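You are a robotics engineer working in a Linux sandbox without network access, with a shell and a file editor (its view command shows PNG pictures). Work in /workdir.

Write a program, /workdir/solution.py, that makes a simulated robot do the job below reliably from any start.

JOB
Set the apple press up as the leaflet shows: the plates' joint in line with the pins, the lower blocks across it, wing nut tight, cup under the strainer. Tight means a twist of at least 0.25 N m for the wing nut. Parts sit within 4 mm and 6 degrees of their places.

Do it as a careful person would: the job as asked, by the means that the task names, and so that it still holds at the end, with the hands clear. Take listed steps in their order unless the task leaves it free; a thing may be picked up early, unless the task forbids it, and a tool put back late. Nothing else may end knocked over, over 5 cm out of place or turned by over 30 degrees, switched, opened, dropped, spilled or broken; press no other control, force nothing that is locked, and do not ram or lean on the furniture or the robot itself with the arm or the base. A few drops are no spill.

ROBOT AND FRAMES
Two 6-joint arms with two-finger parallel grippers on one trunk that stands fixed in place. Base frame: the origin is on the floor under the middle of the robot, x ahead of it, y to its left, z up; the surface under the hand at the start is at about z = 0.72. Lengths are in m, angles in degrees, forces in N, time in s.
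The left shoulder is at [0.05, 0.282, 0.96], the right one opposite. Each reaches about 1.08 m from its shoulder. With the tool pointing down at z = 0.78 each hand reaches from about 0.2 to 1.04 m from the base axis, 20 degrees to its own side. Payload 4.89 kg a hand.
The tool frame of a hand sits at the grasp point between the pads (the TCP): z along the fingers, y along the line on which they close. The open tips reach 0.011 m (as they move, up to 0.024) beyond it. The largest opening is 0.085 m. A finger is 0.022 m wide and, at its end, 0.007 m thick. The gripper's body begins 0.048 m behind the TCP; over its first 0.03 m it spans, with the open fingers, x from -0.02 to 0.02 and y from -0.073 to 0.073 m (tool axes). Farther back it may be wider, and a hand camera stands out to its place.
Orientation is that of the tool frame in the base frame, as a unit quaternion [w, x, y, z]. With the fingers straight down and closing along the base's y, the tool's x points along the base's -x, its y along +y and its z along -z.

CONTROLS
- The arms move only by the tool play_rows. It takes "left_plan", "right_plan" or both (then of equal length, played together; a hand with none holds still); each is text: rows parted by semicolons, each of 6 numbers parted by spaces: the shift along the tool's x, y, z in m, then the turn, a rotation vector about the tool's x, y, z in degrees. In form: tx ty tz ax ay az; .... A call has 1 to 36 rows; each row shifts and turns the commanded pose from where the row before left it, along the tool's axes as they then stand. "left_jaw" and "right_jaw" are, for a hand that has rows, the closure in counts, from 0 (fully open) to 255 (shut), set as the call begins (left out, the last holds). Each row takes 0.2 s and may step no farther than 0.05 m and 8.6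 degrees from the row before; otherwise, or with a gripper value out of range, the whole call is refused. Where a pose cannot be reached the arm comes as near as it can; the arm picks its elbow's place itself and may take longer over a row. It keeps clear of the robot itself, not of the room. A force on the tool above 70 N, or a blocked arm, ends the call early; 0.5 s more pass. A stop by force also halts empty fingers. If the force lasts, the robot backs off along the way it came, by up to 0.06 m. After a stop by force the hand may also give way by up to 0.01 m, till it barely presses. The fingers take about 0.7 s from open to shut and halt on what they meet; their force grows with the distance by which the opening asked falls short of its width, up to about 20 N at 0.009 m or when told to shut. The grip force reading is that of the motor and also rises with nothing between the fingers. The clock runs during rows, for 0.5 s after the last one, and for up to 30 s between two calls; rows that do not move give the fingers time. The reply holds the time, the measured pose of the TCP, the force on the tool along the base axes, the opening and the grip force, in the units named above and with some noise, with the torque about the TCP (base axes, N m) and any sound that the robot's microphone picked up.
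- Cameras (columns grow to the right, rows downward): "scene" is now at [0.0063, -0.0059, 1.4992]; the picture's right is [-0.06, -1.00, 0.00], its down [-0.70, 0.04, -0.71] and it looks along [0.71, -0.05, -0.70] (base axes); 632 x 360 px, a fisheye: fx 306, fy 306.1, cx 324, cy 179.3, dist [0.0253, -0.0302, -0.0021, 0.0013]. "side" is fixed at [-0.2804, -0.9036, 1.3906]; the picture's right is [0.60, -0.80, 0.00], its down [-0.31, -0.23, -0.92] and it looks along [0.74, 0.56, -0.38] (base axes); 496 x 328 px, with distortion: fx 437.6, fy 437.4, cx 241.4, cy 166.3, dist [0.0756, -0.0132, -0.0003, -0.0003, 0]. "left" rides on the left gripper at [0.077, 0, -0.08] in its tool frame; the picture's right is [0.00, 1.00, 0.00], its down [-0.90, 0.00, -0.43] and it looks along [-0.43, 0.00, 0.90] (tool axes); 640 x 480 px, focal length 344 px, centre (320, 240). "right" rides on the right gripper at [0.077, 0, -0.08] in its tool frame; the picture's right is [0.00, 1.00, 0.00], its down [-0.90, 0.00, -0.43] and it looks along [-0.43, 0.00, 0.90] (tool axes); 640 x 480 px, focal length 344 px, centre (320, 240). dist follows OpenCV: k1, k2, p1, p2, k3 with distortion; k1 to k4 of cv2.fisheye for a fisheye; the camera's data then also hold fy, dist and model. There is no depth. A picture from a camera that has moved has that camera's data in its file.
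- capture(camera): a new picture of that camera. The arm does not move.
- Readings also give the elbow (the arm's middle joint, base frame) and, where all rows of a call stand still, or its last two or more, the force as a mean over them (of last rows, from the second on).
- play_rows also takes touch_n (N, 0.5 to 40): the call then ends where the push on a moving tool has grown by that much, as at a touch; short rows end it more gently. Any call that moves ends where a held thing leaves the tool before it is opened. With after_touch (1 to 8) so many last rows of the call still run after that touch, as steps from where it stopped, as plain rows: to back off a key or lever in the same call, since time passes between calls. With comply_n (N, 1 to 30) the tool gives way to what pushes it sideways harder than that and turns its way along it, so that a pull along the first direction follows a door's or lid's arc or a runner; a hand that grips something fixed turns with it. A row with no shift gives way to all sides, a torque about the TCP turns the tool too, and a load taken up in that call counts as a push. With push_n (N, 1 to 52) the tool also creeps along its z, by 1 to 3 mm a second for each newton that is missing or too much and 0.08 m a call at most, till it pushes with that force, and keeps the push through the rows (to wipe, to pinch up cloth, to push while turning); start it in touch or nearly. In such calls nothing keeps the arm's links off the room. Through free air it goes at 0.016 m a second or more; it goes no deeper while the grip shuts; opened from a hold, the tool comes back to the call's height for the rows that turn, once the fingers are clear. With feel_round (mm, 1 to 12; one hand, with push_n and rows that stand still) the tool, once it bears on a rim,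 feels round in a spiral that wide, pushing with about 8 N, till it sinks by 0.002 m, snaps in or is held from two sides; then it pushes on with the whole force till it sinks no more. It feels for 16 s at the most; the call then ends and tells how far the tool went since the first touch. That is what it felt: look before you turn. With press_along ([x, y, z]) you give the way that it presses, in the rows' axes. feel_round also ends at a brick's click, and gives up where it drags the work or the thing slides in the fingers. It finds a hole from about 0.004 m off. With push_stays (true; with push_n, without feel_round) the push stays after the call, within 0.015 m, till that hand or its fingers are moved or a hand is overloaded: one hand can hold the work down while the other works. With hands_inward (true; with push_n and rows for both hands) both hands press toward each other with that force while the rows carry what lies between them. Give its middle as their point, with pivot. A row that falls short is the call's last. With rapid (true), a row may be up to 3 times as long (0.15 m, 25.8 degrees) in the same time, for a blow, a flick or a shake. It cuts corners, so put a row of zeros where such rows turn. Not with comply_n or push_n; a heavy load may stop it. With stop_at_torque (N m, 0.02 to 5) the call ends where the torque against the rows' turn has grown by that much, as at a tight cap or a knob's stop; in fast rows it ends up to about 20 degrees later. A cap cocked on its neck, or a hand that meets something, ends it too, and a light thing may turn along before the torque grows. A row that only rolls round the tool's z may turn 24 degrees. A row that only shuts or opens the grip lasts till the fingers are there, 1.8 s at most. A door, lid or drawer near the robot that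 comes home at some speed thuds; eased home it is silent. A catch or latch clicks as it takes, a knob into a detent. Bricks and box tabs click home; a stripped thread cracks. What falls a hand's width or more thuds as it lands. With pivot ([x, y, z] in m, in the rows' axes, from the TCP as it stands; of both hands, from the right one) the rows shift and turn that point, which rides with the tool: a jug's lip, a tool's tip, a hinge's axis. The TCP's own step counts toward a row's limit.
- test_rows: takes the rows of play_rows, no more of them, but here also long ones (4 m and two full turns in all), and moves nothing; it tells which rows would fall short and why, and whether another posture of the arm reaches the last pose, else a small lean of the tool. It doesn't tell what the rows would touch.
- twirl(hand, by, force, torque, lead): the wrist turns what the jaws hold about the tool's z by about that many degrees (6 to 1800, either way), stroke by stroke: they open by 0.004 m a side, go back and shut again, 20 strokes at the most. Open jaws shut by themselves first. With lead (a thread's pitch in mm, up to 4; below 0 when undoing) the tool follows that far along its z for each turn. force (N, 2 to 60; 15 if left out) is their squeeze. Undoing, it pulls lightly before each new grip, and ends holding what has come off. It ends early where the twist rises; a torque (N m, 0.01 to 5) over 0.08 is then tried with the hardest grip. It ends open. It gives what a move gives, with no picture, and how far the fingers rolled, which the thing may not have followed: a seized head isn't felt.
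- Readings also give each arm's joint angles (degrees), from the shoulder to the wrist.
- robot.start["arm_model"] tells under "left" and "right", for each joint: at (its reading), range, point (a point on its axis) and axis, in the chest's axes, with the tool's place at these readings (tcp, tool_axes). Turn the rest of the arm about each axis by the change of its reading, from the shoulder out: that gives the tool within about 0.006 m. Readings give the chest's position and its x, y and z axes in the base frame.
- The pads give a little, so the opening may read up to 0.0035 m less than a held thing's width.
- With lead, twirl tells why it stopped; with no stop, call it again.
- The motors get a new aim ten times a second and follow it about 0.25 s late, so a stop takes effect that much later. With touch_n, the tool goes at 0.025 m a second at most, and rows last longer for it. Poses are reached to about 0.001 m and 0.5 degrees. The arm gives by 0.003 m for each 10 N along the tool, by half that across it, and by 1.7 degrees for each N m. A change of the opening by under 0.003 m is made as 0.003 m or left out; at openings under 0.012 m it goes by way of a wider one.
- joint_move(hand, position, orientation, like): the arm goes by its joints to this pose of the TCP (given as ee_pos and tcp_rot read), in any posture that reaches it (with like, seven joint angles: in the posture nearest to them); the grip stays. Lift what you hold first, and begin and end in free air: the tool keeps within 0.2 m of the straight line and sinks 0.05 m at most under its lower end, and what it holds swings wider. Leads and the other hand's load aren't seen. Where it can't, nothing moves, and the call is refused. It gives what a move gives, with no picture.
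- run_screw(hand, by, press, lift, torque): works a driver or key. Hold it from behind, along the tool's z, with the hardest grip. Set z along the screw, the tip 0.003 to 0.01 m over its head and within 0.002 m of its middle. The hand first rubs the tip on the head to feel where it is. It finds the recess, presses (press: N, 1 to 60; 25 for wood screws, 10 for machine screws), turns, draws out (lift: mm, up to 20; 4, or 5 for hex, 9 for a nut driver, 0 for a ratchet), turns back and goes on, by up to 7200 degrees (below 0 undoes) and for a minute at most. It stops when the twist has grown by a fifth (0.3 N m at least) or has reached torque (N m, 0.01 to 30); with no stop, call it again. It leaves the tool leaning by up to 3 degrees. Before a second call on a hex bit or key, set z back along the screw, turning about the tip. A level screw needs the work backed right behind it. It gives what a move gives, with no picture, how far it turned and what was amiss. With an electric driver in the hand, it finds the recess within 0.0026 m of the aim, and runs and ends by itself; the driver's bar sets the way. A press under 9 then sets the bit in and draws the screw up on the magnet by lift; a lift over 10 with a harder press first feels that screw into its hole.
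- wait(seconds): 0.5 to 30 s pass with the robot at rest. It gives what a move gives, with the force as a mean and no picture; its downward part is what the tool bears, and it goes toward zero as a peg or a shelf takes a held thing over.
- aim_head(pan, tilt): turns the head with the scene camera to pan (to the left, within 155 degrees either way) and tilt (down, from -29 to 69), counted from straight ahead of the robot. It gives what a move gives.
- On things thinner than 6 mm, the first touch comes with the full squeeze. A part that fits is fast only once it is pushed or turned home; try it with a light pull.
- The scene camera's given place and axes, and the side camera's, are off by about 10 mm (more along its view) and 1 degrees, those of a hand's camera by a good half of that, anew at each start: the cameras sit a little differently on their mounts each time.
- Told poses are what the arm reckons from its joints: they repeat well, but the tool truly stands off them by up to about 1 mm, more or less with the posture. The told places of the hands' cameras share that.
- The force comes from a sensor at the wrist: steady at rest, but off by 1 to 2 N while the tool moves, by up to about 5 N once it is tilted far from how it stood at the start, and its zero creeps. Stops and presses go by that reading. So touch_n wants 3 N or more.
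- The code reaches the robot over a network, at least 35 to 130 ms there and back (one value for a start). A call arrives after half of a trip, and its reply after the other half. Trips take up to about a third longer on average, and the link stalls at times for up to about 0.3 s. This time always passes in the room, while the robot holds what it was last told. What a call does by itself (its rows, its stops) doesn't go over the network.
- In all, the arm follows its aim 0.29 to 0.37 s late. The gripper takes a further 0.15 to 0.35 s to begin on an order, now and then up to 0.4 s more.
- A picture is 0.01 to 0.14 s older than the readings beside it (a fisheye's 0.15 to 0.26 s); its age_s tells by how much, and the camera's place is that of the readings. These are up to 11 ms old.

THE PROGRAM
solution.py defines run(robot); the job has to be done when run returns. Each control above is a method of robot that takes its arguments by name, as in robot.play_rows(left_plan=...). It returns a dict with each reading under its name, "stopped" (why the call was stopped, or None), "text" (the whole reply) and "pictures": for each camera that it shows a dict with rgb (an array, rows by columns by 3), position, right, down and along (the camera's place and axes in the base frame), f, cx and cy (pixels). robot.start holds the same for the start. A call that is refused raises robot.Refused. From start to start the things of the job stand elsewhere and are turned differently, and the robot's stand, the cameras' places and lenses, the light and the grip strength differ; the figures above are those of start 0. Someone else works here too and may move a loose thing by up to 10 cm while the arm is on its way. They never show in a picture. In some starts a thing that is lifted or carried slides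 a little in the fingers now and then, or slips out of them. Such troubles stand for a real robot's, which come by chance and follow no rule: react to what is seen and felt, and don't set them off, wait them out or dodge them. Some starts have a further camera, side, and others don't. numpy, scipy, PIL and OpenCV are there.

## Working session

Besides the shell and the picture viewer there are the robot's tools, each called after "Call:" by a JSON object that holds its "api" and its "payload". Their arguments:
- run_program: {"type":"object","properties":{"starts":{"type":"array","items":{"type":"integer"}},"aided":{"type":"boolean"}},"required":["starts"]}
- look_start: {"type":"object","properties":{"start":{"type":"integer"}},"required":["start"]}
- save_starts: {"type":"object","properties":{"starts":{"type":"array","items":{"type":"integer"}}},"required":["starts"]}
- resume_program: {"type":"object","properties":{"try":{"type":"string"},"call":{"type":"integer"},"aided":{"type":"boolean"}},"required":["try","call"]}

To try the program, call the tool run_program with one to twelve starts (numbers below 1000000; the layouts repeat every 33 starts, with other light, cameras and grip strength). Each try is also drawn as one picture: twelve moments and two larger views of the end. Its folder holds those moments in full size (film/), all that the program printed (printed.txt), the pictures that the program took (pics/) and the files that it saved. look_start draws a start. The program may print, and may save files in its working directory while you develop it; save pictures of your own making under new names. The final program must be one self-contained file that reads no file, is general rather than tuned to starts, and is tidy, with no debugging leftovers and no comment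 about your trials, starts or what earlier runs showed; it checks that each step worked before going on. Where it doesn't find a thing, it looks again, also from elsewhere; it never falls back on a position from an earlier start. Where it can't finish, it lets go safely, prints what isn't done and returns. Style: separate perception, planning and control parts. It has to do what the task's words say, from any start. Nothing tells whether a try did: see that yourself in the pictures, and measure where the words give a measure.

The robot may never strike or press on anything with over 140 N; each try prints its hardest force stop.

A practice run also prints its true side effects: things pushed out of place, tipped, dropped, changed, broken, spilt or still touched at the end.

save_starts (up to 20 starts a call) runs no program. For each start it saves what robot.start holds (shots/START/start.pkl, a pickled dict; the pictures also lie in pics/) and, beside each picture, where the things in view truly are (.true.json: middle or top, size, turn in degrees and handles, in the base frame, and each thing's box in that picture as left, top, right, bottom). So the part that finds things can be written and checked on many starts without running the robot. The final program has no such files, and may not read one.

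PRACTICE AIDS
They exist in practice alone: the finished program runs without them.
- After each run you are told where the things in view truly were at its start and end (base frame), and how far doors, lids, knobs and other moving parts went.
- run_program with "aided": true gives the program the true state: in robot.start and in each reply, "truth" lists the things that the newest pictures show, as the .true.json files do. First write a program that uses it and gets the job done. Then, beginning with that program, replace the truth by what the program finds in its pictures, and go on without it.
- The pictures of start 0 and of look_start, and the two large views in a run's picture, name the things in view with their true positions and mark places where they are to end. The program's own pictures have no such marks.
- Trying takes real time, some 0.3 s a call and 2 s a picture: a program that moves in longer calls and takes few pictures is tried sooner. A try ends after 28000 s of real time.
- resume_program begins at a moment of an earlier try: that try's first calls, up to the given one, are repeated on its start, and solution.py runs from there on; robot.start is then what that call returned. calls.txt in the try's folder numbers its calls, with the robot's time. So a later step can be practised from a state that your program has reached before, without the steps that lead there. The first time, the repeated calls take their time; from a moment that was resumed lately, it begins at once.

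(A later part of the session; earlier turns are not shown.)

Call:
{"api": "run_program", "payload": {"starts": [0,9,11,20,24,26,28,29,30,31,32,15], "aided": true}}

```text
start 0: the program ran to its end; ended at 1150 s after 504 calls; force stops 0; side effects: none; picture: runs/027_start0/film.png
truly, at the start (base frame, m): basket pin middle [0.783, 0.407, 0.757], turned -104.0 degrees; basket pin middle [0.83, 0.395, 0.757], turned -104.0 degrees; half plate middle [0.766, 0.18, 0.736], turned 20.0 degrees; half plate middle [0.613, 0.311, 0.736], turned 61.0 degrees; oak block middle [0.844, -0.537, 0.731], turned -167.0 degrees; oak block middle [0.555, -0.504, 0.731], turned 47.0 degrees; oak block middle [0.694, -0.405, 0.731], turned -3.0 degrees; oak block middle [0.579, -0.232, 0.731], turned 24.0 degrees; iron pressure disc middle [0.9, 0.201, 0.729], turned 95.0 degrees; brass washer middle [0.835, -0.405, 0.724], turned 68.0 degrees; little strainer middle [0.912, -0.131, 0.73], turned 156.0 degrees; green enamel cup middle [0.612, -0.146, 0.744], turned -67.0 degrees; wing nut middle [0.61, -0.061, 0.735], turned 19.0 degrees
truly, at the end (base frame, m): basket pin middle [0.787, 0.081, 0.858], turned 143.0 degrees; basket pin middle [0.787, -0.09, 0.858], turned -121.0 degrees; half plate middle [0.819, -0.005, 0.881], turned -91.0 degrees; half plate middle [0.755, -0.004, 0.881], turned 90.0 degrees; oak block middle [0.754, -0.004, 0.912], turned -90.0 degrees; oak block middle [0.82, -0.004, 0.912], turned 90.0 degrees; oak block middle [0.786, 0.029, 0.89], turned 179.0 degrees; oak block middle [0.787, -0.037, 0.89], turned 0.0 degrees; iron pressure disc middle [0.788, -0.005, 0.932], turned 68.0 degrees; brass washer middle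 [0.788, -0.004, 0.945], turned 113.0 degrees; little strainer middle [0.787, -0.147, 0.799], turned 142.0 degrees; green enamel cup middle [0.788, -0.147, 0.756], turned -38.0 degrees; wing nut middle [0.787, -0.005, 0.965], turned 31.0 degrees
[164] Trying again: the block was not in the fingers.
[182] DROP [218. -81.  96.] [-116.  117.   21.]
[187] Trying again: the part has slipped out of the fingers.
[255] DROP [432.  -5.  97.] [-151.   89.   11.]
[260] Trying again: the part has slipped out of the fingers.
[269] Trying again: the block has been moved.
[443] DROP [134. 100.  99.] [-140.  113.   -1.]
[448] Trying again: the part has slipped out of the fingers.
[504] The press is set up.

start 9: the program ran to its end; ended at 1720 s after 658 calls; force stops 0; side effects: none; picture: runs/027_start9/film.png
truly, at the start (base frame, m): basket pin middle [0.784, 0.328, 0.757], turned -124.0 degrees; basket pin middle [0.824, 0.301, 0.757], turned -124.0 degrees; half plate middle [1.054, 0.256, 0.736], turned -36.0 degrees; half plate middle [0.66, 0.466, 0.736], turned -58.0 degrees; oak block middle [0.822, -0.479, 0.731], turned -134.0 degrees; oak block middle [0.554, -0.44, 0.731], turned -92.0 degrees; oak block middle [0.583, -0.157, 0.731], turned -72.0 degrees; oak block middle [0.734, -0.223, 0.731], turned 119.0 degrees; iron pressure disc middle [0.835, 0.592, 0.729], turned 5.0 degrees; brass washer middle [0.973, -0.259, 0.724], turned 50.0 degrees; little strainer middle [0.798, -0.398, 0.73], turned -80.0 degrees; green enamel cup middle [0.986, -0.174, 0.744], turned 86.0 degrees; wing nut middle [0.587, 0.054, 0.735], turned 8.0 degrees
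truly, at the end (base frame, m): basket pin middle [0.787, 0.009, 0.858], turned -151.0 degrees; basket pin middle [0.787, 0.181, 0.858], turned 159.0 degrees; half plate middle [0.755, 0.093, 0.881], turned 90.0 degrees; half plate middle [0.82, 0.095, 0.881], turned -90.0 degrees; oak block middle [0.82, 0.095, 0.912], turned -90.0 degrees; oak block middle [0.754, 0.095, 0.912], turned 90.0 degrees; oak block middle [0.788, 0.062, 0.89], turned 0.0 degrees; oak block middle [0.787, 0.128, 0.89], turned -180.0 degrees; iron pressure disc middle [0.787, 0.095, 0.932], turned -56.0 degrees; brass washer middle [0.787, 0.096, 0.945], turned 53.0 degrees; little strainer middle [0.787, -0.047, 0.799], turned 25.0 degrees; green enamel cup middle [0.787, -0.048, 0.756], turned 116.0 degrees; wing nut middle [0.787, 0.095, 0.965], turned -16.0 degrees
[120] DROP [-190.  -92.  140.] [-68. 157.   6.]
[125] Trying again: the part has slipped out of the fingers.
[131] Dragging pin [ 70.  67. 148.] [ 67.  65. -73.]
[131] Trying again: there is no way to take the pin.
[143] Trying again: the pin has been moved.
[153] Trying again: the pin was not in the fingers.
[176] Trying again: the part has slipped out of the fingers.
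[190] Trying again: the pin has been moved.
[193] Trying again: the pin has been moved.
[207] DROP [ -34. -100.  203.] [-77. 154.  21.]
[212] Trying again: the part has slipped out of the fingers.
[234] Trying again: the pin was not in the fingers.
[427] DROP [ 424. -166.   95.] [-58. 161.   5.]
[432] Trying again: the part has slipped out of the fingers.
[658] The press is set up.

start 11: the program ran to its end; ended at 1317 s after 574 calls; force stops 0; side effects: none; picture: runs/027_start11/film.png
truly, at the start (base frame, m): basket pin middle [0.732, 0.165, 0.757], turned -69.0 degrees; basket pin middle [0.777, 0.182, 0.757], turned -69.0 degrees; half plate middle [0.57, -0.135, 0.736], turned 62.0 degrees; half plate middle [1.053, 0.044, 0.736], turned -136.0 degrees; oak block middle [0.755, -0.627, 0.731], turned -173.0 degrees; oak block middle [0.58, -0.61, 0.731], turned -36.0 degrees; oak block middle [0.847, -0.56, 0.731], turned 3.0 degrees; oak block middle [0.613, -0.338, 0.731], turned 177.0 degrees; iron pressure disc middle [0.887, 0.313, 0.729], turned -151.0 degrees; brass washer middle [0.913, -0.359, 0.724], turned -145.0 degrees; little strainer middle [0.893, -0.486, 0.73], turned -5.0 degrees; green enamel cup middle [0.762, -0.376, 0.744], turned -19.0 degrees; wing nut middle [0.631, -0.391, 0.735], turned 1.0 degrees
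truly, at the end (base frame, m): basket pin middle [0.788, -0.191, 0.858], turned -61.0 degrees; half plate middle [0.756, -0.105, 0.881], turned 90.0 degrees; half plate middle [0.82, -0.105, 0.881], turned -90.0 degrees; oak block middle [0.754, -0.104, 0.912], turned -89.0 degrees; oak block middle [0.82, -0.105, 0.912], turned 90.0 degrees; oak block middle [0.788, -0.072, 0.89], turned 0.0 degrees; oak block middle [0.788, -0.138, 0.89], turned 179.0 degrees; iron pressure disc middle [0.787, -0.106, 0.932], turned 179.0 degrees; brass washer middle [0.788, -0.105, 0.945], turned -97.0 degrees; little strainer middle [0.787, -0.248, 0.799], turned 41.0 degrees; green enamel cup middle [0.787, -0.247, 0.756], turned 26.0 degrees; wing nut middle [0.787, -0.105, 0.965], turned 23.0 degrees
[97] DROP [-126.  -34.  178.] [-152.   71.   29.]
[102] Trying again: the part has slipped out of the fingers.
[205] DROP [-109.    2.  225.] [-73. 115.  33.]
[210] Trying again: the part has slipped out of the fingers.
[239] DROP [  3.  76. 232.] [  67. -160.    4.]
[244] Trying again: the part has slipped out of the fingers.
[359] Trying again: the block was not in the fingers.
[574] The press is set up.

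start 20: the program ran to its end; ended at 2381 s after 866 calls; force stops 0; side effects: none; picture: runs/027_start20/film.png
truly, at the start (base frame, m): basket pin middle [0.544, 0.547, 0.757], turned -114.0 degrees; basket pin middle [0.588, 0.527, 0.757], turned -114.0 degrees; half plate middle [0.94, 0.393, 0.736], turned 40.0 degrees; half plate middle [0.779, 0.483, 0.736], turned 115.0 degrees; oak block middle [0.526, -0.01, 0.731], turned 25.0 degrees; oak block middle [0.698, -0.204, 0.731], turned -124.0 degrees; oak block middle [0.555, 0.099, 0.731], turned -94.0 degrees; oak block middle [0.782, -0.007, 0.731], turned -108.0 degrees; iron pressure disc middle [0.92, 0.537, 0.729], turned -15.0 degrees; brass washer middle [0.898, 0.238, 0.724], turned -118.0 degrees; little strainer middle [0.92, -0.021, 0.73], turned 76.0 degrees; green enamel cup middle [0.82, -0.165, 0.744], turned 73.0 degrees; wing nut middle [0.643, -0.024, 0.735], turned -95.0 degrees; pin holder middle [0.566, 0.537, 0.737], turned -24.0 degrees
truly, at the end (base frame, m): basket pin middle [0.738, 0.159, 0.858], turned 156.0 degrees; basket pin middle [0.737, 0.331, 0.858], turned 156.0 degrees; half plate middle [0.706, 0.246, 0.881], turned 90.0 degrees; oak block middle [0.738, 0.278, 0.89], turned 0.0 degrees; oak block middle [0.738, 0.213, 0.89], turned 179.0 degrees; oak block middle [0.771, 0.244, 0.912], turned 90.0 degrees; oak block middle [0.705, 0.245, 0.912], turned -90.0 degrees; iron pressure disc middle [0.737, 0.245, 0.932], turned -2.0 degrees; brass washer middle [0.738, 0.245, 0.945], turned -172.0 degrees; little strainer middle [0.92, -0.021, 0.73], turned 76.0 degrees; green enamel cup middle [0.82, -0.165, 0.744], turned 73.0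 degrees; wing nut middle [0.736, -0.047, 0.735], turned 134.0 degrees
[148] DROP [-145.   60.  225.] [-69. 156.   6.]
[153] Trying again: the part has slipped out of the fingers.
[164] Trying again: the plate has been moved.
[176] Trying again: the plate has been moved.
[400] DROP [ 93. -22. 240.] [-112.  137.    3.]
[405] Trying again: the part has slipped out of the fingers.
[433] DROP [395. -82.  91.] [ 105. -146.    0.]
[438] Trying again: the part has slipped out of the fingers.
[453] Trying again: the nut has been moved.
[461] Dragging nut [ 83.  42. 145.] [ -0.  -0. 149.]
[466] Trying again: the nut has been moved.
[477] Trying again: the nut has been moved.
[602] Trying again: the nut has been moved.
[610] Dragging nut [ 83.  41. 145.] [  0.  -0. 150.]
[615] Trying again: the nut has been moved.
[684] Trying again: the nut has been moved.
[865] Giving up: no nut was found.
[866] Not done: the wing nut is not in place; the strainer is not in place; the cup is not in place; the wing nut is not tight.

start 24: the program ran to its end; ended at 1325 s after 370 calls; force stops 0; side effects: none; picture: runs/027_start24/film.png
truly, at the start (base frame, m): basket pin middle [0.83, 0.383, 0.757], turned -82.0 degrees; basket pin middle [0.878, 0.39, 0.757], turned -82.0 degrees; half plate middle [1.039, 0.166, 0.736], turned 140.0 degrees; half plate middle [0.619, 0.27, 0.736], turned -106.0 degrees; oak block middle [0.884, -0.34, 0.731], turned -120.0 degrees; oak block middle [0.631, -0.202, 0.731], turned -120.0 degrees; oak block middle [0.817, -0.475, 0.731], turned 83.0 degrees; oak block middle [0.671, -0.387, 0.731], turned 124.0 degrees; iron pressure disc middle [0.922, 0.482, 0.729], turned 8.0 degrees; brass washer middle [0.652,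 -0.073, 0.724], turned 33.0 degrees; little strainer middle [0.747, -0.324, 0.73], turned 85.0 degrees; green enamel cup middle [0.649, 0.046, 0.744], turned 82.0 degrees; wing nut middle [0.764, -0.186, 0.735], turned 33.0 degrees
truly, at the end (base frame, m): basket pin middle [0.895, 0.116, 0.738], turned -154.0 degrees; basket pin middle [0.878, 0.39, 0.757], turned -82.0 degrees; half plate middle [1.039, 0.166, 0.736], turned 140.0 degrees; half plate middle [0.619, 0.27, 0.736], turned -106.0 degrees; oak block middle [0.884, -0.34, 0.731], turned -120.0 degrees; oak block middle [0.631, -0.202, 0.731], turned -120.0 degrees; oak block middle [0.817, -0.475, 0.731], turned 83.0 degrees; oak block middle [0.671, -0.387, 0.731], turned 124.0 degrees; iron pressure disc middle [0.922, 0.482, 0.729], turned 8.0 degrees; brass washer middle [0.652, -0.073, 0.724], turned 33.0 degrees; little strainer middle [0.747, -0.324, 0.73], turned 85.0 degrees; green enamel cup middle [0.649, 0.046, 0.744], turned 82.0 degrees; wing nut middle [0.764, -0.186, 0.735], turned 33.0 degrees
[71] DROP [-135.    3.  187.] [-26. 168.   2.]
[76] Trying again: the part has slipped out of the fingers.
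[82] Dragging pin [ 56. -50. 148.] [-58.  70.  63.]
[82] Trying again: there is no way to take the pin.
[114] Trying again: the pin was not in the fingers.
[126] Trying again: the pin has been moved.
[178] Dragging pin [ 44.  59. 148.] [ 49.  75. -53.]
[178] Trying again: there is no way to take the pin.
[185] Dragging pin [ 63.  32. 148.] [ 69.  64. -75.]
[185] Trying again: there is no way to take the pin.
[215] Trying again: the part has slipped out of the fingers.
[243] Trying again: the pin was not in the fingers.
[250] Dragging pin [ 61.  32. 148.] [ 68.  64. -74.]
[250] Trying again: there is no way to take the pin.
[306] Dragging pin [  7. -77. 148.] [-30.  81.  33.]
[306] Trying again: there is no way to take the pin.
[315] Dragging pin [ 66.  12. 148.] [ 80.  55. -87.]
[315] Trying again: there is no way to take the pin.
[343] Trying again: the pin was not in the fingers.
[350] Dragging pin [ 50.  46. 148.] [ 56.  71. -61.]
[350] Trying again: there is no way to take the pin.
[368] Trying again: the part has slipped out of the fingers.
[370] Not done: the pin by the spout is not in place; the pin opposite the spout is not in place; the rear half plate is not in place; the front half plate is not in place; the right lower block is not in place; the left lower block is not in place; the rear upper block is not in place; the front upper block is not in place; the pressure disc is not in place; the washer is not in place; the wing nut is not in place; the strainer is not in place; the cup is not in place; the wing nut is not tight.

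start 26: the program ran to its end; ended at 971 s after 221 calls; force stops 0; side effects: none; picture: runs/027_start26/film.png
truly, at the start (base frame, m): basket pin middle [0.703, 0.372, 0.757], turned -82.0 degrees; basket pin middle [0.75, 0.378, 0.757], turned -82.0 degrees; half plate middle [0.916, 0.352, 0.736], turned 35.0 degrees; half plate middle [1.008, 0.148, 0.736], turned -95.0 degrees; oak block middle [0.551, -0.448, 0.731], turned -45.0 degrees; oak block middle [0.932, -0.474, 0.731], turned 82.0 degrees; oak block middle [0.646, -0.232, 0.731], turned 28.0 degrees; oak block middle [0.725, -0.439, 0.731], turned -70.0 degrees; iron pressure disc middle [0.715, 0.245, 0.729], turned -175.0 degrees; brass washer middle [0.672, -0.097, 0.724], turned 127.0 degrees; little strainer middle [0.83, -0.465, 0.73], turned -17.0 degrees; green enamel cup middle [0.926, -0.28, 0.744], turned -148.0 degrees; wing nut middle [0.652, 0.032, 0.735], turned -132.0 degrees; pin holder middle [0.726, 0.375, 0.737], turned 8.0 degrees
truly, at the end (base frame, m): basket pin middle [0.807, 0.116, 0.733], turned 177.0 degrees; basket pin middle [0.75, 0.378, 0.757], turned -82.0 degrees; half plate middle [0.916, 0.352, 0.736], turned 35.0 degrees; half plate middle [1.008, 0.148, 0.736], turned -95.0 degrees; oak block middle [0.551, -0.448, 0.731], turned -45.0 degrees; oak block middle [0.932, -0.474, 0.731], turned 82.0 degrees; oak block middle [0.646, -0.232, 0.731], turned 28.0 degrees; oak block middle [0.725, -0.439, 0.731], turned -70.0 degrees; iron pressure disc middle [0.715, 0.245, 0.729], turned -175.0 degrees; brass washer middle [0.672, -0.097, 0.724], turned 127.0 degrees; little strainer middle [0.83, -0.465, 0.73], turned -17.0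 degrees; green enamel cup middle [0.926, -0.28, 0.744], turned -148.0 degrees; wing nut middle [0.652, 0.032, 0.735], turned -132.0 degrees
[65] DROP [-103.   -5.  250.] [ -9. 170.   1.]
[70] Trying again: the part has slipped out of the fingers.
[76] Dragging pin [-156.  -20.   14.] [ 15.  84. -16.]
[88] Dragging pin [-156.  -20.   14.] [ 15.  84. -16.]
[101] Dragging pin [-155.  -19.   14.] [ 15.  84. -17.]
[116] Dragging pin [-155.  -20.   14.] [ 14.  84. -15.]
[128] Dragging pin [-154.  -16.   14.] [ 17.  84. -19.]
[131] Trying again: the pin has been moved.
[131] Dragging pin [-156.  -24.   14.] [ 11.  85. -12.]
[143] Dragging pin [-155.  -19.   14.] [ 15.  84. -16.]
[155] Dragging pin [-154.  -16.   14.] [ 17.  84. -18.]
[158] Trying again: the pin has been moved.
[158] Dragging pin [-156.  -24.   14.] [ 11.  84. -12.]
[172] Dragging pin [-51. -69.  14.] [-104.   29.  114.]
[172] Trying again: there is no way to take the pin.
[178] Dragging pin [-50. -64.  14.] [-107.   25.  117.]
[178] Trying again: there is no way to take the pin.
[196] Trying again: the part has slipped out of the fingers.
[218] Dragging pin [-72.  11.  14.] [ 86.  49. -94.]
[218] Trying again: there is no way to take the pin.
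[221] Not done: the pin by the spout is not in place; the pin opposite the spout is not in place; the rear half plate is not in place; the front half plate is not in place; the right lower block is not in place; the left lower block is not in place; the rear upper block is not in place; the front upper block is not in place; the pressure disc is not in place; the washer is not in place; the wing nut is not in place; the strainer is not in place; the cup is not in place; the wing nut is not tight.

start 28: the program ran to its end; ended at 1492 s after 478 calls; force stops 0; side effects: none; picture: runs/027_start28/film.png
truly, at the start (base frame, m): basket pin middle [0.589, 0.192, 0.757], turned -106.0 degrees; basket pin middle [0.635, 0.179, 0.757], turned -106.0 degrees; half plate middle [0.955, 0.136, 0.736], turned 72.0 degrees; half plate middle [0.787, 0.121, 0.736], turned 8.0 degrees; oak block middle [0.579, -0.231, 0.731], turned 39.0 degrees; oak block middle [0.687, -0.632, 0.731], turned 144.0 degrees; oak block middle [0.801, -0.366, 0.731], turned 159.0 degrees; oak block middle [0.694, -0.324, 0.731], turned -128.0 degrees; iron pressure disc middle [0.965, 0.312, 0.729], turned 160.0 degrees; brass washer middle [0.903, -0.414, 0.724], turned 82.0 degrees; little strainer middle [0.646, -0.478, 0.73], turned 173.0 degrees; green enamel cup middle [0.791, -0.478, 0.744], turned 127.0 degrees; wing nut middle [0.91, -0.21, 0.735], turned 80.0 degrees; pin holder middle [0.612, 0.185, 0.737], turned -16.0 degrees
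truly, at the end (base frame, m): basket pin middle [0.787, -0.141, 0.858], turned -32.0 degrees; basket pin middle [0.787, 0.031, 0.858], turned -169.0 degrees; half plate middle [0.617, 0.095, 0.734], turned 117.0 degrees; half plate middle [0.755, -0.055, 0.881], turned 89.0 degrees; oak block middle [0.579, -0.231, 0.731], turned 39.0 degrees; oak block middle [0.687, -0.632, 0.731], turned 144.0 degrees; oak block middle [0.801, -0.366, 0.731], turned 159.0 degrees; oak block middle [0.694, -0.324, 0.731], turned -128.0 degrees; iron pressure disc middle [0.965, 0.312, 0.729], turned 160.0 degrees; brass washer middle [0.903, -0.414, 0.724], turned 82.0 degrees; little strainer middle [0.646, -0.478, 0.73], turned 173.0 degrees; green enamel cup middle [0.791, -0.478, 0.744], turned 127.0 degrees; wing nut middle [0.91, -0.21, 0.735], turned 80.0 degrees
[136] DROP [-152.  -67.  225.] [-111.  132.   10.]
[141] Trying again: the part has slipped out of the fingers.
[157] DROP [ -54. -110.  223.] [-93. 142.  18.]
[162] Trying again: the part has slipped out of the fingers.
[261] Trying again: the plate has been moved.
[314] Dragging plate [ -30. -107.   11.] [ 0. -0.  0.]
[317] Trying again: the plate has been moved.
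[477] Giving up: no plate was found.
[478] Not done: the rear half plate is not in place; the right lower block is not in place; the left lower block is not in place; the rear upper block is not in place; the front upper block is not in place; the pressure disc is not in place; the washer is not in place; the wing nut is not in place; the strainer is not in place; the cup is not in place; the wing nut is not tight.

start 29: the program ran to its end; ended at 990 s after 462 calls; force stops 0; side effects: none; picture: runs/027_start29/film.png
truly, at the start (base frame, m): basket pin middle [0.695, 0.336, 0.757], turned -111.0 degrees; basket pin middle [0.739, 0.318, 0.757], turned -111.0 degrees; half plate middle [0.82, 0.112, 0.736], turned -7.0 degrees; half plate middle [0.714, 0.219, 0.736], turned 21.0 degrees; oak block middle [0.789, -0.347, 0.731], turned 76.0 degrees; oak block middle [1.019, -0.578, 0.731], turned -180.0 degrees; oak block middle [0.881, -0.356, 0.731], turned -144.0 degrees; oak block middle [0.796, -0.612, 0.731], turned 159.0 degrees; iron pressure disc middle [0.969, 0.207, 0.729], turned 156.0 degrees; brass washer middle [0.678, -0.559, 0.724], turned -82.0 degrees; little strainer middle [0.816, -0.453, 0.73], turned 171.0 degrees; green enamel cup middle [0.635, -0.227, 0.744], turned -12.0 degrees; wing nut middle [0.913, -0.481, 0.735], turned -133.0 degrees; pin holder middle [0.717, 0.327, 0.737], turned -21.0 degrees
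truly, at the end (base frame, m): basket pin middle [0.836, -0.141, 0.858], turned -130.0 degrees; basket pin middle [0.837, 0.031, 0.858], turned 171.0 degrees; half plate middle [0.87, -0.055, 0.881], turned -90.0 degrees; half plate middle [0.805, -0.055, 0.881], turned 90.0 degrees; oak block middle [0.871, -0.055, 0.912], turned -90.0 degrees; oak block middle [0.837, -0.022, 0.89], turned 180.0 degrees; oak block middle [0.804, -0.055, 0.912], turned -89.0 degrees; oak block middle [0.838, -0.087, 0.89], turned -180.0 degrees; iron pressure disc middle [0.838, -0.056, 0.932], turned 126.0 degrees; brass washer middle [0.837, -0.055, 0.945], turned -36.0 degrees; little strainer middle [0.836, -0.198, 0.799], turned -143.0 degrees; green enamel cup middle [0.837, -0.198, 0.756], turned 3.0 degrees; wing nut middle [0.837, -0.055, 0.965], turned -152.0 degrees
[264] DROP [110.  33. 236.] [177.   0. -32.]
[269] Trying again: the part has slipped out of the fingers.
[462] The press is set up.

start 30: the program ran to its end; ended at 1160 s after 328 calls; force stops 0; side effects: none; picture: runs/027_start30/film.png
truly, at the start (base frame, m): basket pin middle [0.661, 0.392, 0.757], turned -99.0 degrees; basket pin middle [0.708, 0.385, 0.757], turned -99.0 degrees; half plate middle [0.784, 0.261, 0.736], turned 15.0 degrees; half plate middle [0.922, 0.372, 0.736], turned 168.0 degrees; oak block middle [0.862, -0.544, 0.731], turned 164.0 degrees; oak block middle [0.608, -0.452, 0.731], turned 178.0 degrees; oak block middle [0.945, -0.395, 0.731], turned 148.0 degrees; oak block middle [0.663, -0.236, 0.731], turned 98.0 degrees; iron pressure disc middle [1.012, 0.159, 0.729], turned -18.0 degrees; brass washer middle [0.592, -0.29, 0.724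], turned -19.0 degrees; little strainer middle [0.573, -0.133, 0.73], turned 4.0 degrees; green enamel cup middle [0.808, -0.283, 0.744], turned 115.0 degrees; wing nut middle [0.595, -0.029, 0.735], turned 34.0 degrees
truly, at the end (base frame, m): basket pin middle [0.775, 0.251, 0.74], turned 125.0 degrees; basket pin middle [0.708, 0.385, 0.757], turned -99.0 degrees; half plate middle [0.782, 0.261, 0.736], turned 15.0 degrees; half plate middle [0.922, 0.372, 0.736], turned 168.0 degrees; oak block middle [0.862, -0.544, 0.731], turned 164.0 degrees; oak block middle [0.608, -0.452, 0.731], turned 178.0 degrees; oak block middle [0.945, -0.395, 0.731], turned 148.0 degrees; oak block middle [0.663, -0.236, 0.731], turned 98.0 degrees; iron pressure disc middle [1.012, 0.159, 0.729], turned -18.0 degrees; brass washer middle [0.592, -0.29, 0.724], turned -19.0 degrees; little strainer middle [0.573, -0.133, 0.73], turned 4.0 degrees; green enamel cup middle [0.808, -0.283, 0.744], turned 115.0 degrees; wing nut middle [0.595, -0.029, 0.735], turned 34.0 degrees
[120] DROP [-201.  -38.  164.] [-76. 153.   6.]
[125] Trying again: the part has slipped out of the fingers.
[145] Dragging pin [ 30.  57. 148.] [ 39.  78. -43.]
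[145] Trying again: there is no way to take the pin.
[154] Trying again: the pin has been moved.
[165] Trying again: the pin has been moved.
[182] Trying again: the pin was not in the fingers.
[201] Trying again: the pin was not in the fingers.
[236] Trying again: the part has slipped out of the fingers.
[257] Trying again: the part has slipped out of the fingers.
[266] Trying again: the pin has been moved.
[272] Dragging pin [ 80. -50. 148.] [-75.  59.  81.]
[272] Trying again: there is no way to take the pin.
[281] Dragging pin [-154.    8.   14.] [-119.    5.  130.]
[281] Trying again: there is no way to take the pin.
[291] Dragging pin [ 46.  43. 148.] [ 51.  73. -56.]
[291] Trying again: there is no way to take the pin.
[308] Trying again: the pin has been moved.
[324] Trying again: the pin was not in the fingers.
[328] Not done: the pin by the spout is not in place; the pin opposite the spout is not in place; the rear half plate is not in place; the front half plate is not in place; the right lower block is not in place; the left lower block is not in place; the rear upper block is not in place; the front upper block is not in place; the pressure disc is not in place; the washer is not in place; the wing nut is not in place; the strainer is not in place; the cup is not in place; the wing nut is not tight.

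start 31: the program ran to its end; ended at 1230 s after 552 calls; force stops 0; side effects: none; picture: runs/027_start31/film.png
truly, at the start (base frame, m): basket pin middle [0.833, 0.31, 0.757], turned -84.0 degrees; basket pin middle [0.881, 0.315, 0.757], turned -84.0 degrees; half plate middle [0.657, 0.266, 0.736], turned -107.0 degrees; half plate middle [0.997, 0.208, 0.736], turned 174.0 degrees; oak block middle [0.866, -0.507, 0.731], turned 103.0 degrees; oak block middle [0.764, -0.279, 0.731], turned 166.0 degrees; oak block middle [0.746, -0.577, 0.731], turned -13.0 degrees; oak block middle [0.717, -0.405, 0.731], turned -133.0 degrees; iron pressure disc middle [1.042, 0.334, 0.729], turned -142.0 degrees; brass washer middle [0.62, -0.181, 0.724], turned 17.0 degrees; little strainer middle [0.859, -0.4, 0.73], turned 41.0 degrees; green enamel cup middle [0.588, -0.252, 0.744], turned 179.0 degrees; wing nut middle [0.6, 0.008, 0.735], turned -104.0 degrees
truly, at the end (base frame, m): basket pin middle [0.787, 0.081, 0.858], turned 172.0 degrees; basket pin middle [0.787, -0.091, 0.858], turned -85.0 degrees; half plate middle [0.755, -0.005, 0.881], turned 90.0 degrees; half plate middle [0.819, -0.004, 0.881], turned -90.0 degrees; oak block middle [0.82, -0.005, 0.912], turned -90.0 degrees; oak block middle [0.787, -0.038, 0.89], turned 180.0 degrees; oak block middle [0.787, 0.029, 0.89], turned -180.0 degrees; oak block middle [0.754, -0.004, 0.912], turned 90.0 degrees; iron pressure disc middle [0.787, -0.005, 0.932], turned -173.0 degrees; brass washer middle [0.787, -0.005, 0.945], turned 62.0 degrees; little strainer middle [0.788, -0.148, 0.799], turned 85.0 degrees; green enamel cup middle [0.787, -0.147, 0.756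], turned -166.0 degrees; wing nut middle [0.787, -0.005, 0.965], turned -143.0 degrees
[168] DROP [-143. -184.   66.] [  68. -166.   -0.]
[173] Trying again: the part has slipped out of the fingers.
[244] DROP [425. -52.  98.] [-106.  125.   18.]
[249] Trying again: the part has slipped out of the fingers.
[294] DROP [291. -52.  94.] [-172.   41.   15.]
[299] Trying again: the part has slipped out of the fingers.
[552] The press is set up.

start 32: the program ran to its end; ended at 1117 s after 533 calls; force stops 0; side effects: none; picture: runs/027_start32/film.png
truly, at the start (base frame, m): basket pin middle [0.715, 0.311, 0.757], turned -58.0 degrees; basket pin middle [0.756, 0.337, 0.757], turned -58.0 degrees; half plate middle [0.708, 0.19, 0.736], turned 79.0 degrees; half plate middle [0.909, 0.216, 0.736], turned 42.0 degrees; oak block middle [0.971, -0.408, 0.731], turned -129.0 degrees; oak block middle [0.706, -0.494, 0.731], turned -166.0 degrees; oak block middle [0.67, -0.399, 0.731], turned 74.0 degrees; oak block middle [0.923, -0.641, 0.731], turned 169.0 degrees; iron pressure disc middle [0.92, 0.427, 0.729], turned -9.0 degrees; brass washer middle [0.729, -0.261, 0.724], turned -25.0 degrees; little strainer middle [0.921, -0.327, 0.73], turned -95.0 degrees; green enamel cup middle [0.886, -0.242, 0.744], turned 56.0 degrees; wing nut middle [0.799, -0.309, 0.735], turned -69.0 degrees
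truly, at the end (base frame, m): basket pin middle [0.837, 0.08, 0.858], turned -174.0 degrees; basket pin middle [0.837, -0.091, 0.858], turned -72.0 degrees; half plate middle [0.805, -0.005, 0.881], turned 90.0 degrees; half plate middle [0.869, -0.004, 0.881], turned -90.0 degrees; oak block middle [0.804, -0.004, 0.912], turned -90.0 degrees; oak block middle [0.836, 0.029, 0.89], turned 180.0 degrees; oak block middle [0.87, -0.003, 0.912], turned 90.0 degrees; oak block middle [0.838, -0.037, 0.89], turned 179.0 degrees; iron pressure disc middle [0.838, -0.005, 0.932], turned -55.0 degrees; brass washer middle [0.837, -0.004, 0.945], turned -40.0 degrees; little strainer middle [0.836, -0.147, 0.799], turned -56.0 degrees; green enamel cup middle [0.837, -0.148, 0.756], turned 86.0 degrees; wing nut middle [0.837, -0.005, 0.965], turned 31.0 degrees
[201] DROP [382.  74.  95.] [-110.  122.   19.]
[206] Trying again: the part has slipped out of the fingers.
[224] DROP [363.  91.  94.] [-110.  142.   -0.]
[229] Trying again: the part has slipped out of the fingers.
[375] DROP [ 256. -108.   39.] [-86. 148.   7.]
[380] Trying again: the part has slipped out of the fingers.
[434] Trying again: there is no way on with the nut.
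[533] The press is set up.

start 15: the program ran to its end; ended at 1794 s after 751 calls; force stops 0; side effects: none; picture: runs/027_start15/film.png
truly, at the start (base frame, m): basket pin middle [0.497, 0.184, 0.757], turned -97.0 degrees; basket pin middle [0.545, 0.178, 0.757], turned -97.0 degrees; half plate middle [0.673, 0.082, 0.736], turned -1.0 degrees; half plate middle [0.768, 0.174, 0.736], turned 179.0 degrees; oak block middle [0.575, -0.545, 0.731], turned 80.0 degrees; oak block middle [0.701, -0.712, 0.731], turned -48.0 degrees; oak block middle [0.649, -0.377, 0.731], turned -32.0 degrees; oak block middle [0.481, -0.507, 0.731], turned 121.0 degrees; iron pressure disc middle [0.757, 0.355, 0.729], turned -94.0 degrees; brass washer middle [0.441, -0.592, 0.724], turned 72.0 degrees; little strainer middle [0.507, -0.323, 0.73], turned 29.0 degrees; green enamel cup middle [0.499, -0.147, 0.744], turned -77.0 degrees; wing nut middle [0.654, -0.504, 0.735], turned -41.0 degrees; pin holder middle [0.521, 0.181, 0.737], turned -7.0 degrees
truly, at the end (base frame, m): basket pin middle [0.687, -0.191, 0.858], turned -141.0 degrees; basket pin middle [0.687, -0.019, 0.858], turned 162.0 degrees; half plate middle [0.654, -0.105, 0.881], turned 90.0 degrees; half plate middle [0.718, -0.105, 0.881], turned -90.0 degrees; oak block middle [0.719, -0.104, 0.912], turned 90.0 degrees; oak block middle [0.687, -0.137, 0.89], turned 0.0 degrees; oak block middle [0.688, -0.071, 0.89], turned -180.0 degrees; oak block middle [0.654, -0.103, 0.912], turned -89.0 degrees; iron pressure disc middle [0.687, -0.105, 0.932], turned -124.0 degrees; brass washer middle [0.686, -0.105, 0.945], turned 115.0 degrees; little strainer middle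 [0.602, -0.55, 0.73], turned -134.0 degrees; green enamel cup middle [0.499, -0.147, 0.744], turned -77.0 degrees; wing nut middle [0.687, -0.105, 0.965], turned 17.0 degrees
[205] DROP [179. -34. 129.] [-91. 135.  16.]
[210] Trying again: the part has slipped out of the fingers.
[234] Trying again: the block has shifted too far in the fingers.
[367] Trying again: the part has slipped out of the fingers.
[461] DROP [167.   0. 152.] [174. -47.   1.]
[467] Trying again: the part has slipped out of the fingers.
[483] Trying again: the strainer was not in the fingers.
[499] Trying again: the strainer was not in the fingers.
[515] Trying again: the strainer was not in the fingers.
[531] Trying again: the strainer was not in the fingers.
[547] Trying again: the strainer was not in the fingers.
[556] Trying again: the strainer has been moved.
[566] Trying again: the strainer was not in the fingers.
[575] Trying again: the strainer has been moved.
[585] Trying again: the strainer was not in the fingers.
[750] Giving up: no strainer was found.
[751] Not done: the strainer is not in place; the cup is not in place.
```

```bash
cd /workdir; ls; wc -l src/*.py recorder.py; cat build.py; ls -t runs 2>/dev/null | head; ls
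```

```text
__pycache__
ba.py
build.py
dev.py
lib0.py
lib1.py
mv.py
pics
recorder.py
runs
shots
solution.py
src
start0
tmp
   250 src/a_geometry.py
    94 src/b_models.py
   209 src/c_edges.py
   147 src/d_search.py
   329 src/e_scene.py
   209 src/f_reach.py
   504 src/g_plans.py
   143 src/h_control.py
   157 src/i_scout.py
   237 src/j_handling.py
    83 src/k_job.py
   110 recorder.py
  2472 total
"""python build.py [final] : concatenates src into solution.py, with the recorder unless final"""
import glob,sys
src='\n\n'.join(open(f).read().rstrip('\n')+'\n' for f in sorted(glob.glob('/workdir/src/*.py')))
if 'final' not in sys.argv: src+='\n\n'+open('/workdir/recorder.py').read()+''.join(f'\n_{a}' for a in sys.argv[1:])+'\n'
open('/workdir/solution.py','w').write(src)
compile(src,'solution.py','exec'); print(len(src.splitlines()),'lines')
027_start26
027_start20
027_start24
027_start28
027_start9
027_start15
027_start30
027_start11
027_start31
027_start0
__pycache__
ba.py
build.py
dev.py
lib0.py
lib1.py
mv.py
pics
recorder.py
runs
shots
solution.py
src
start0
tmp
```

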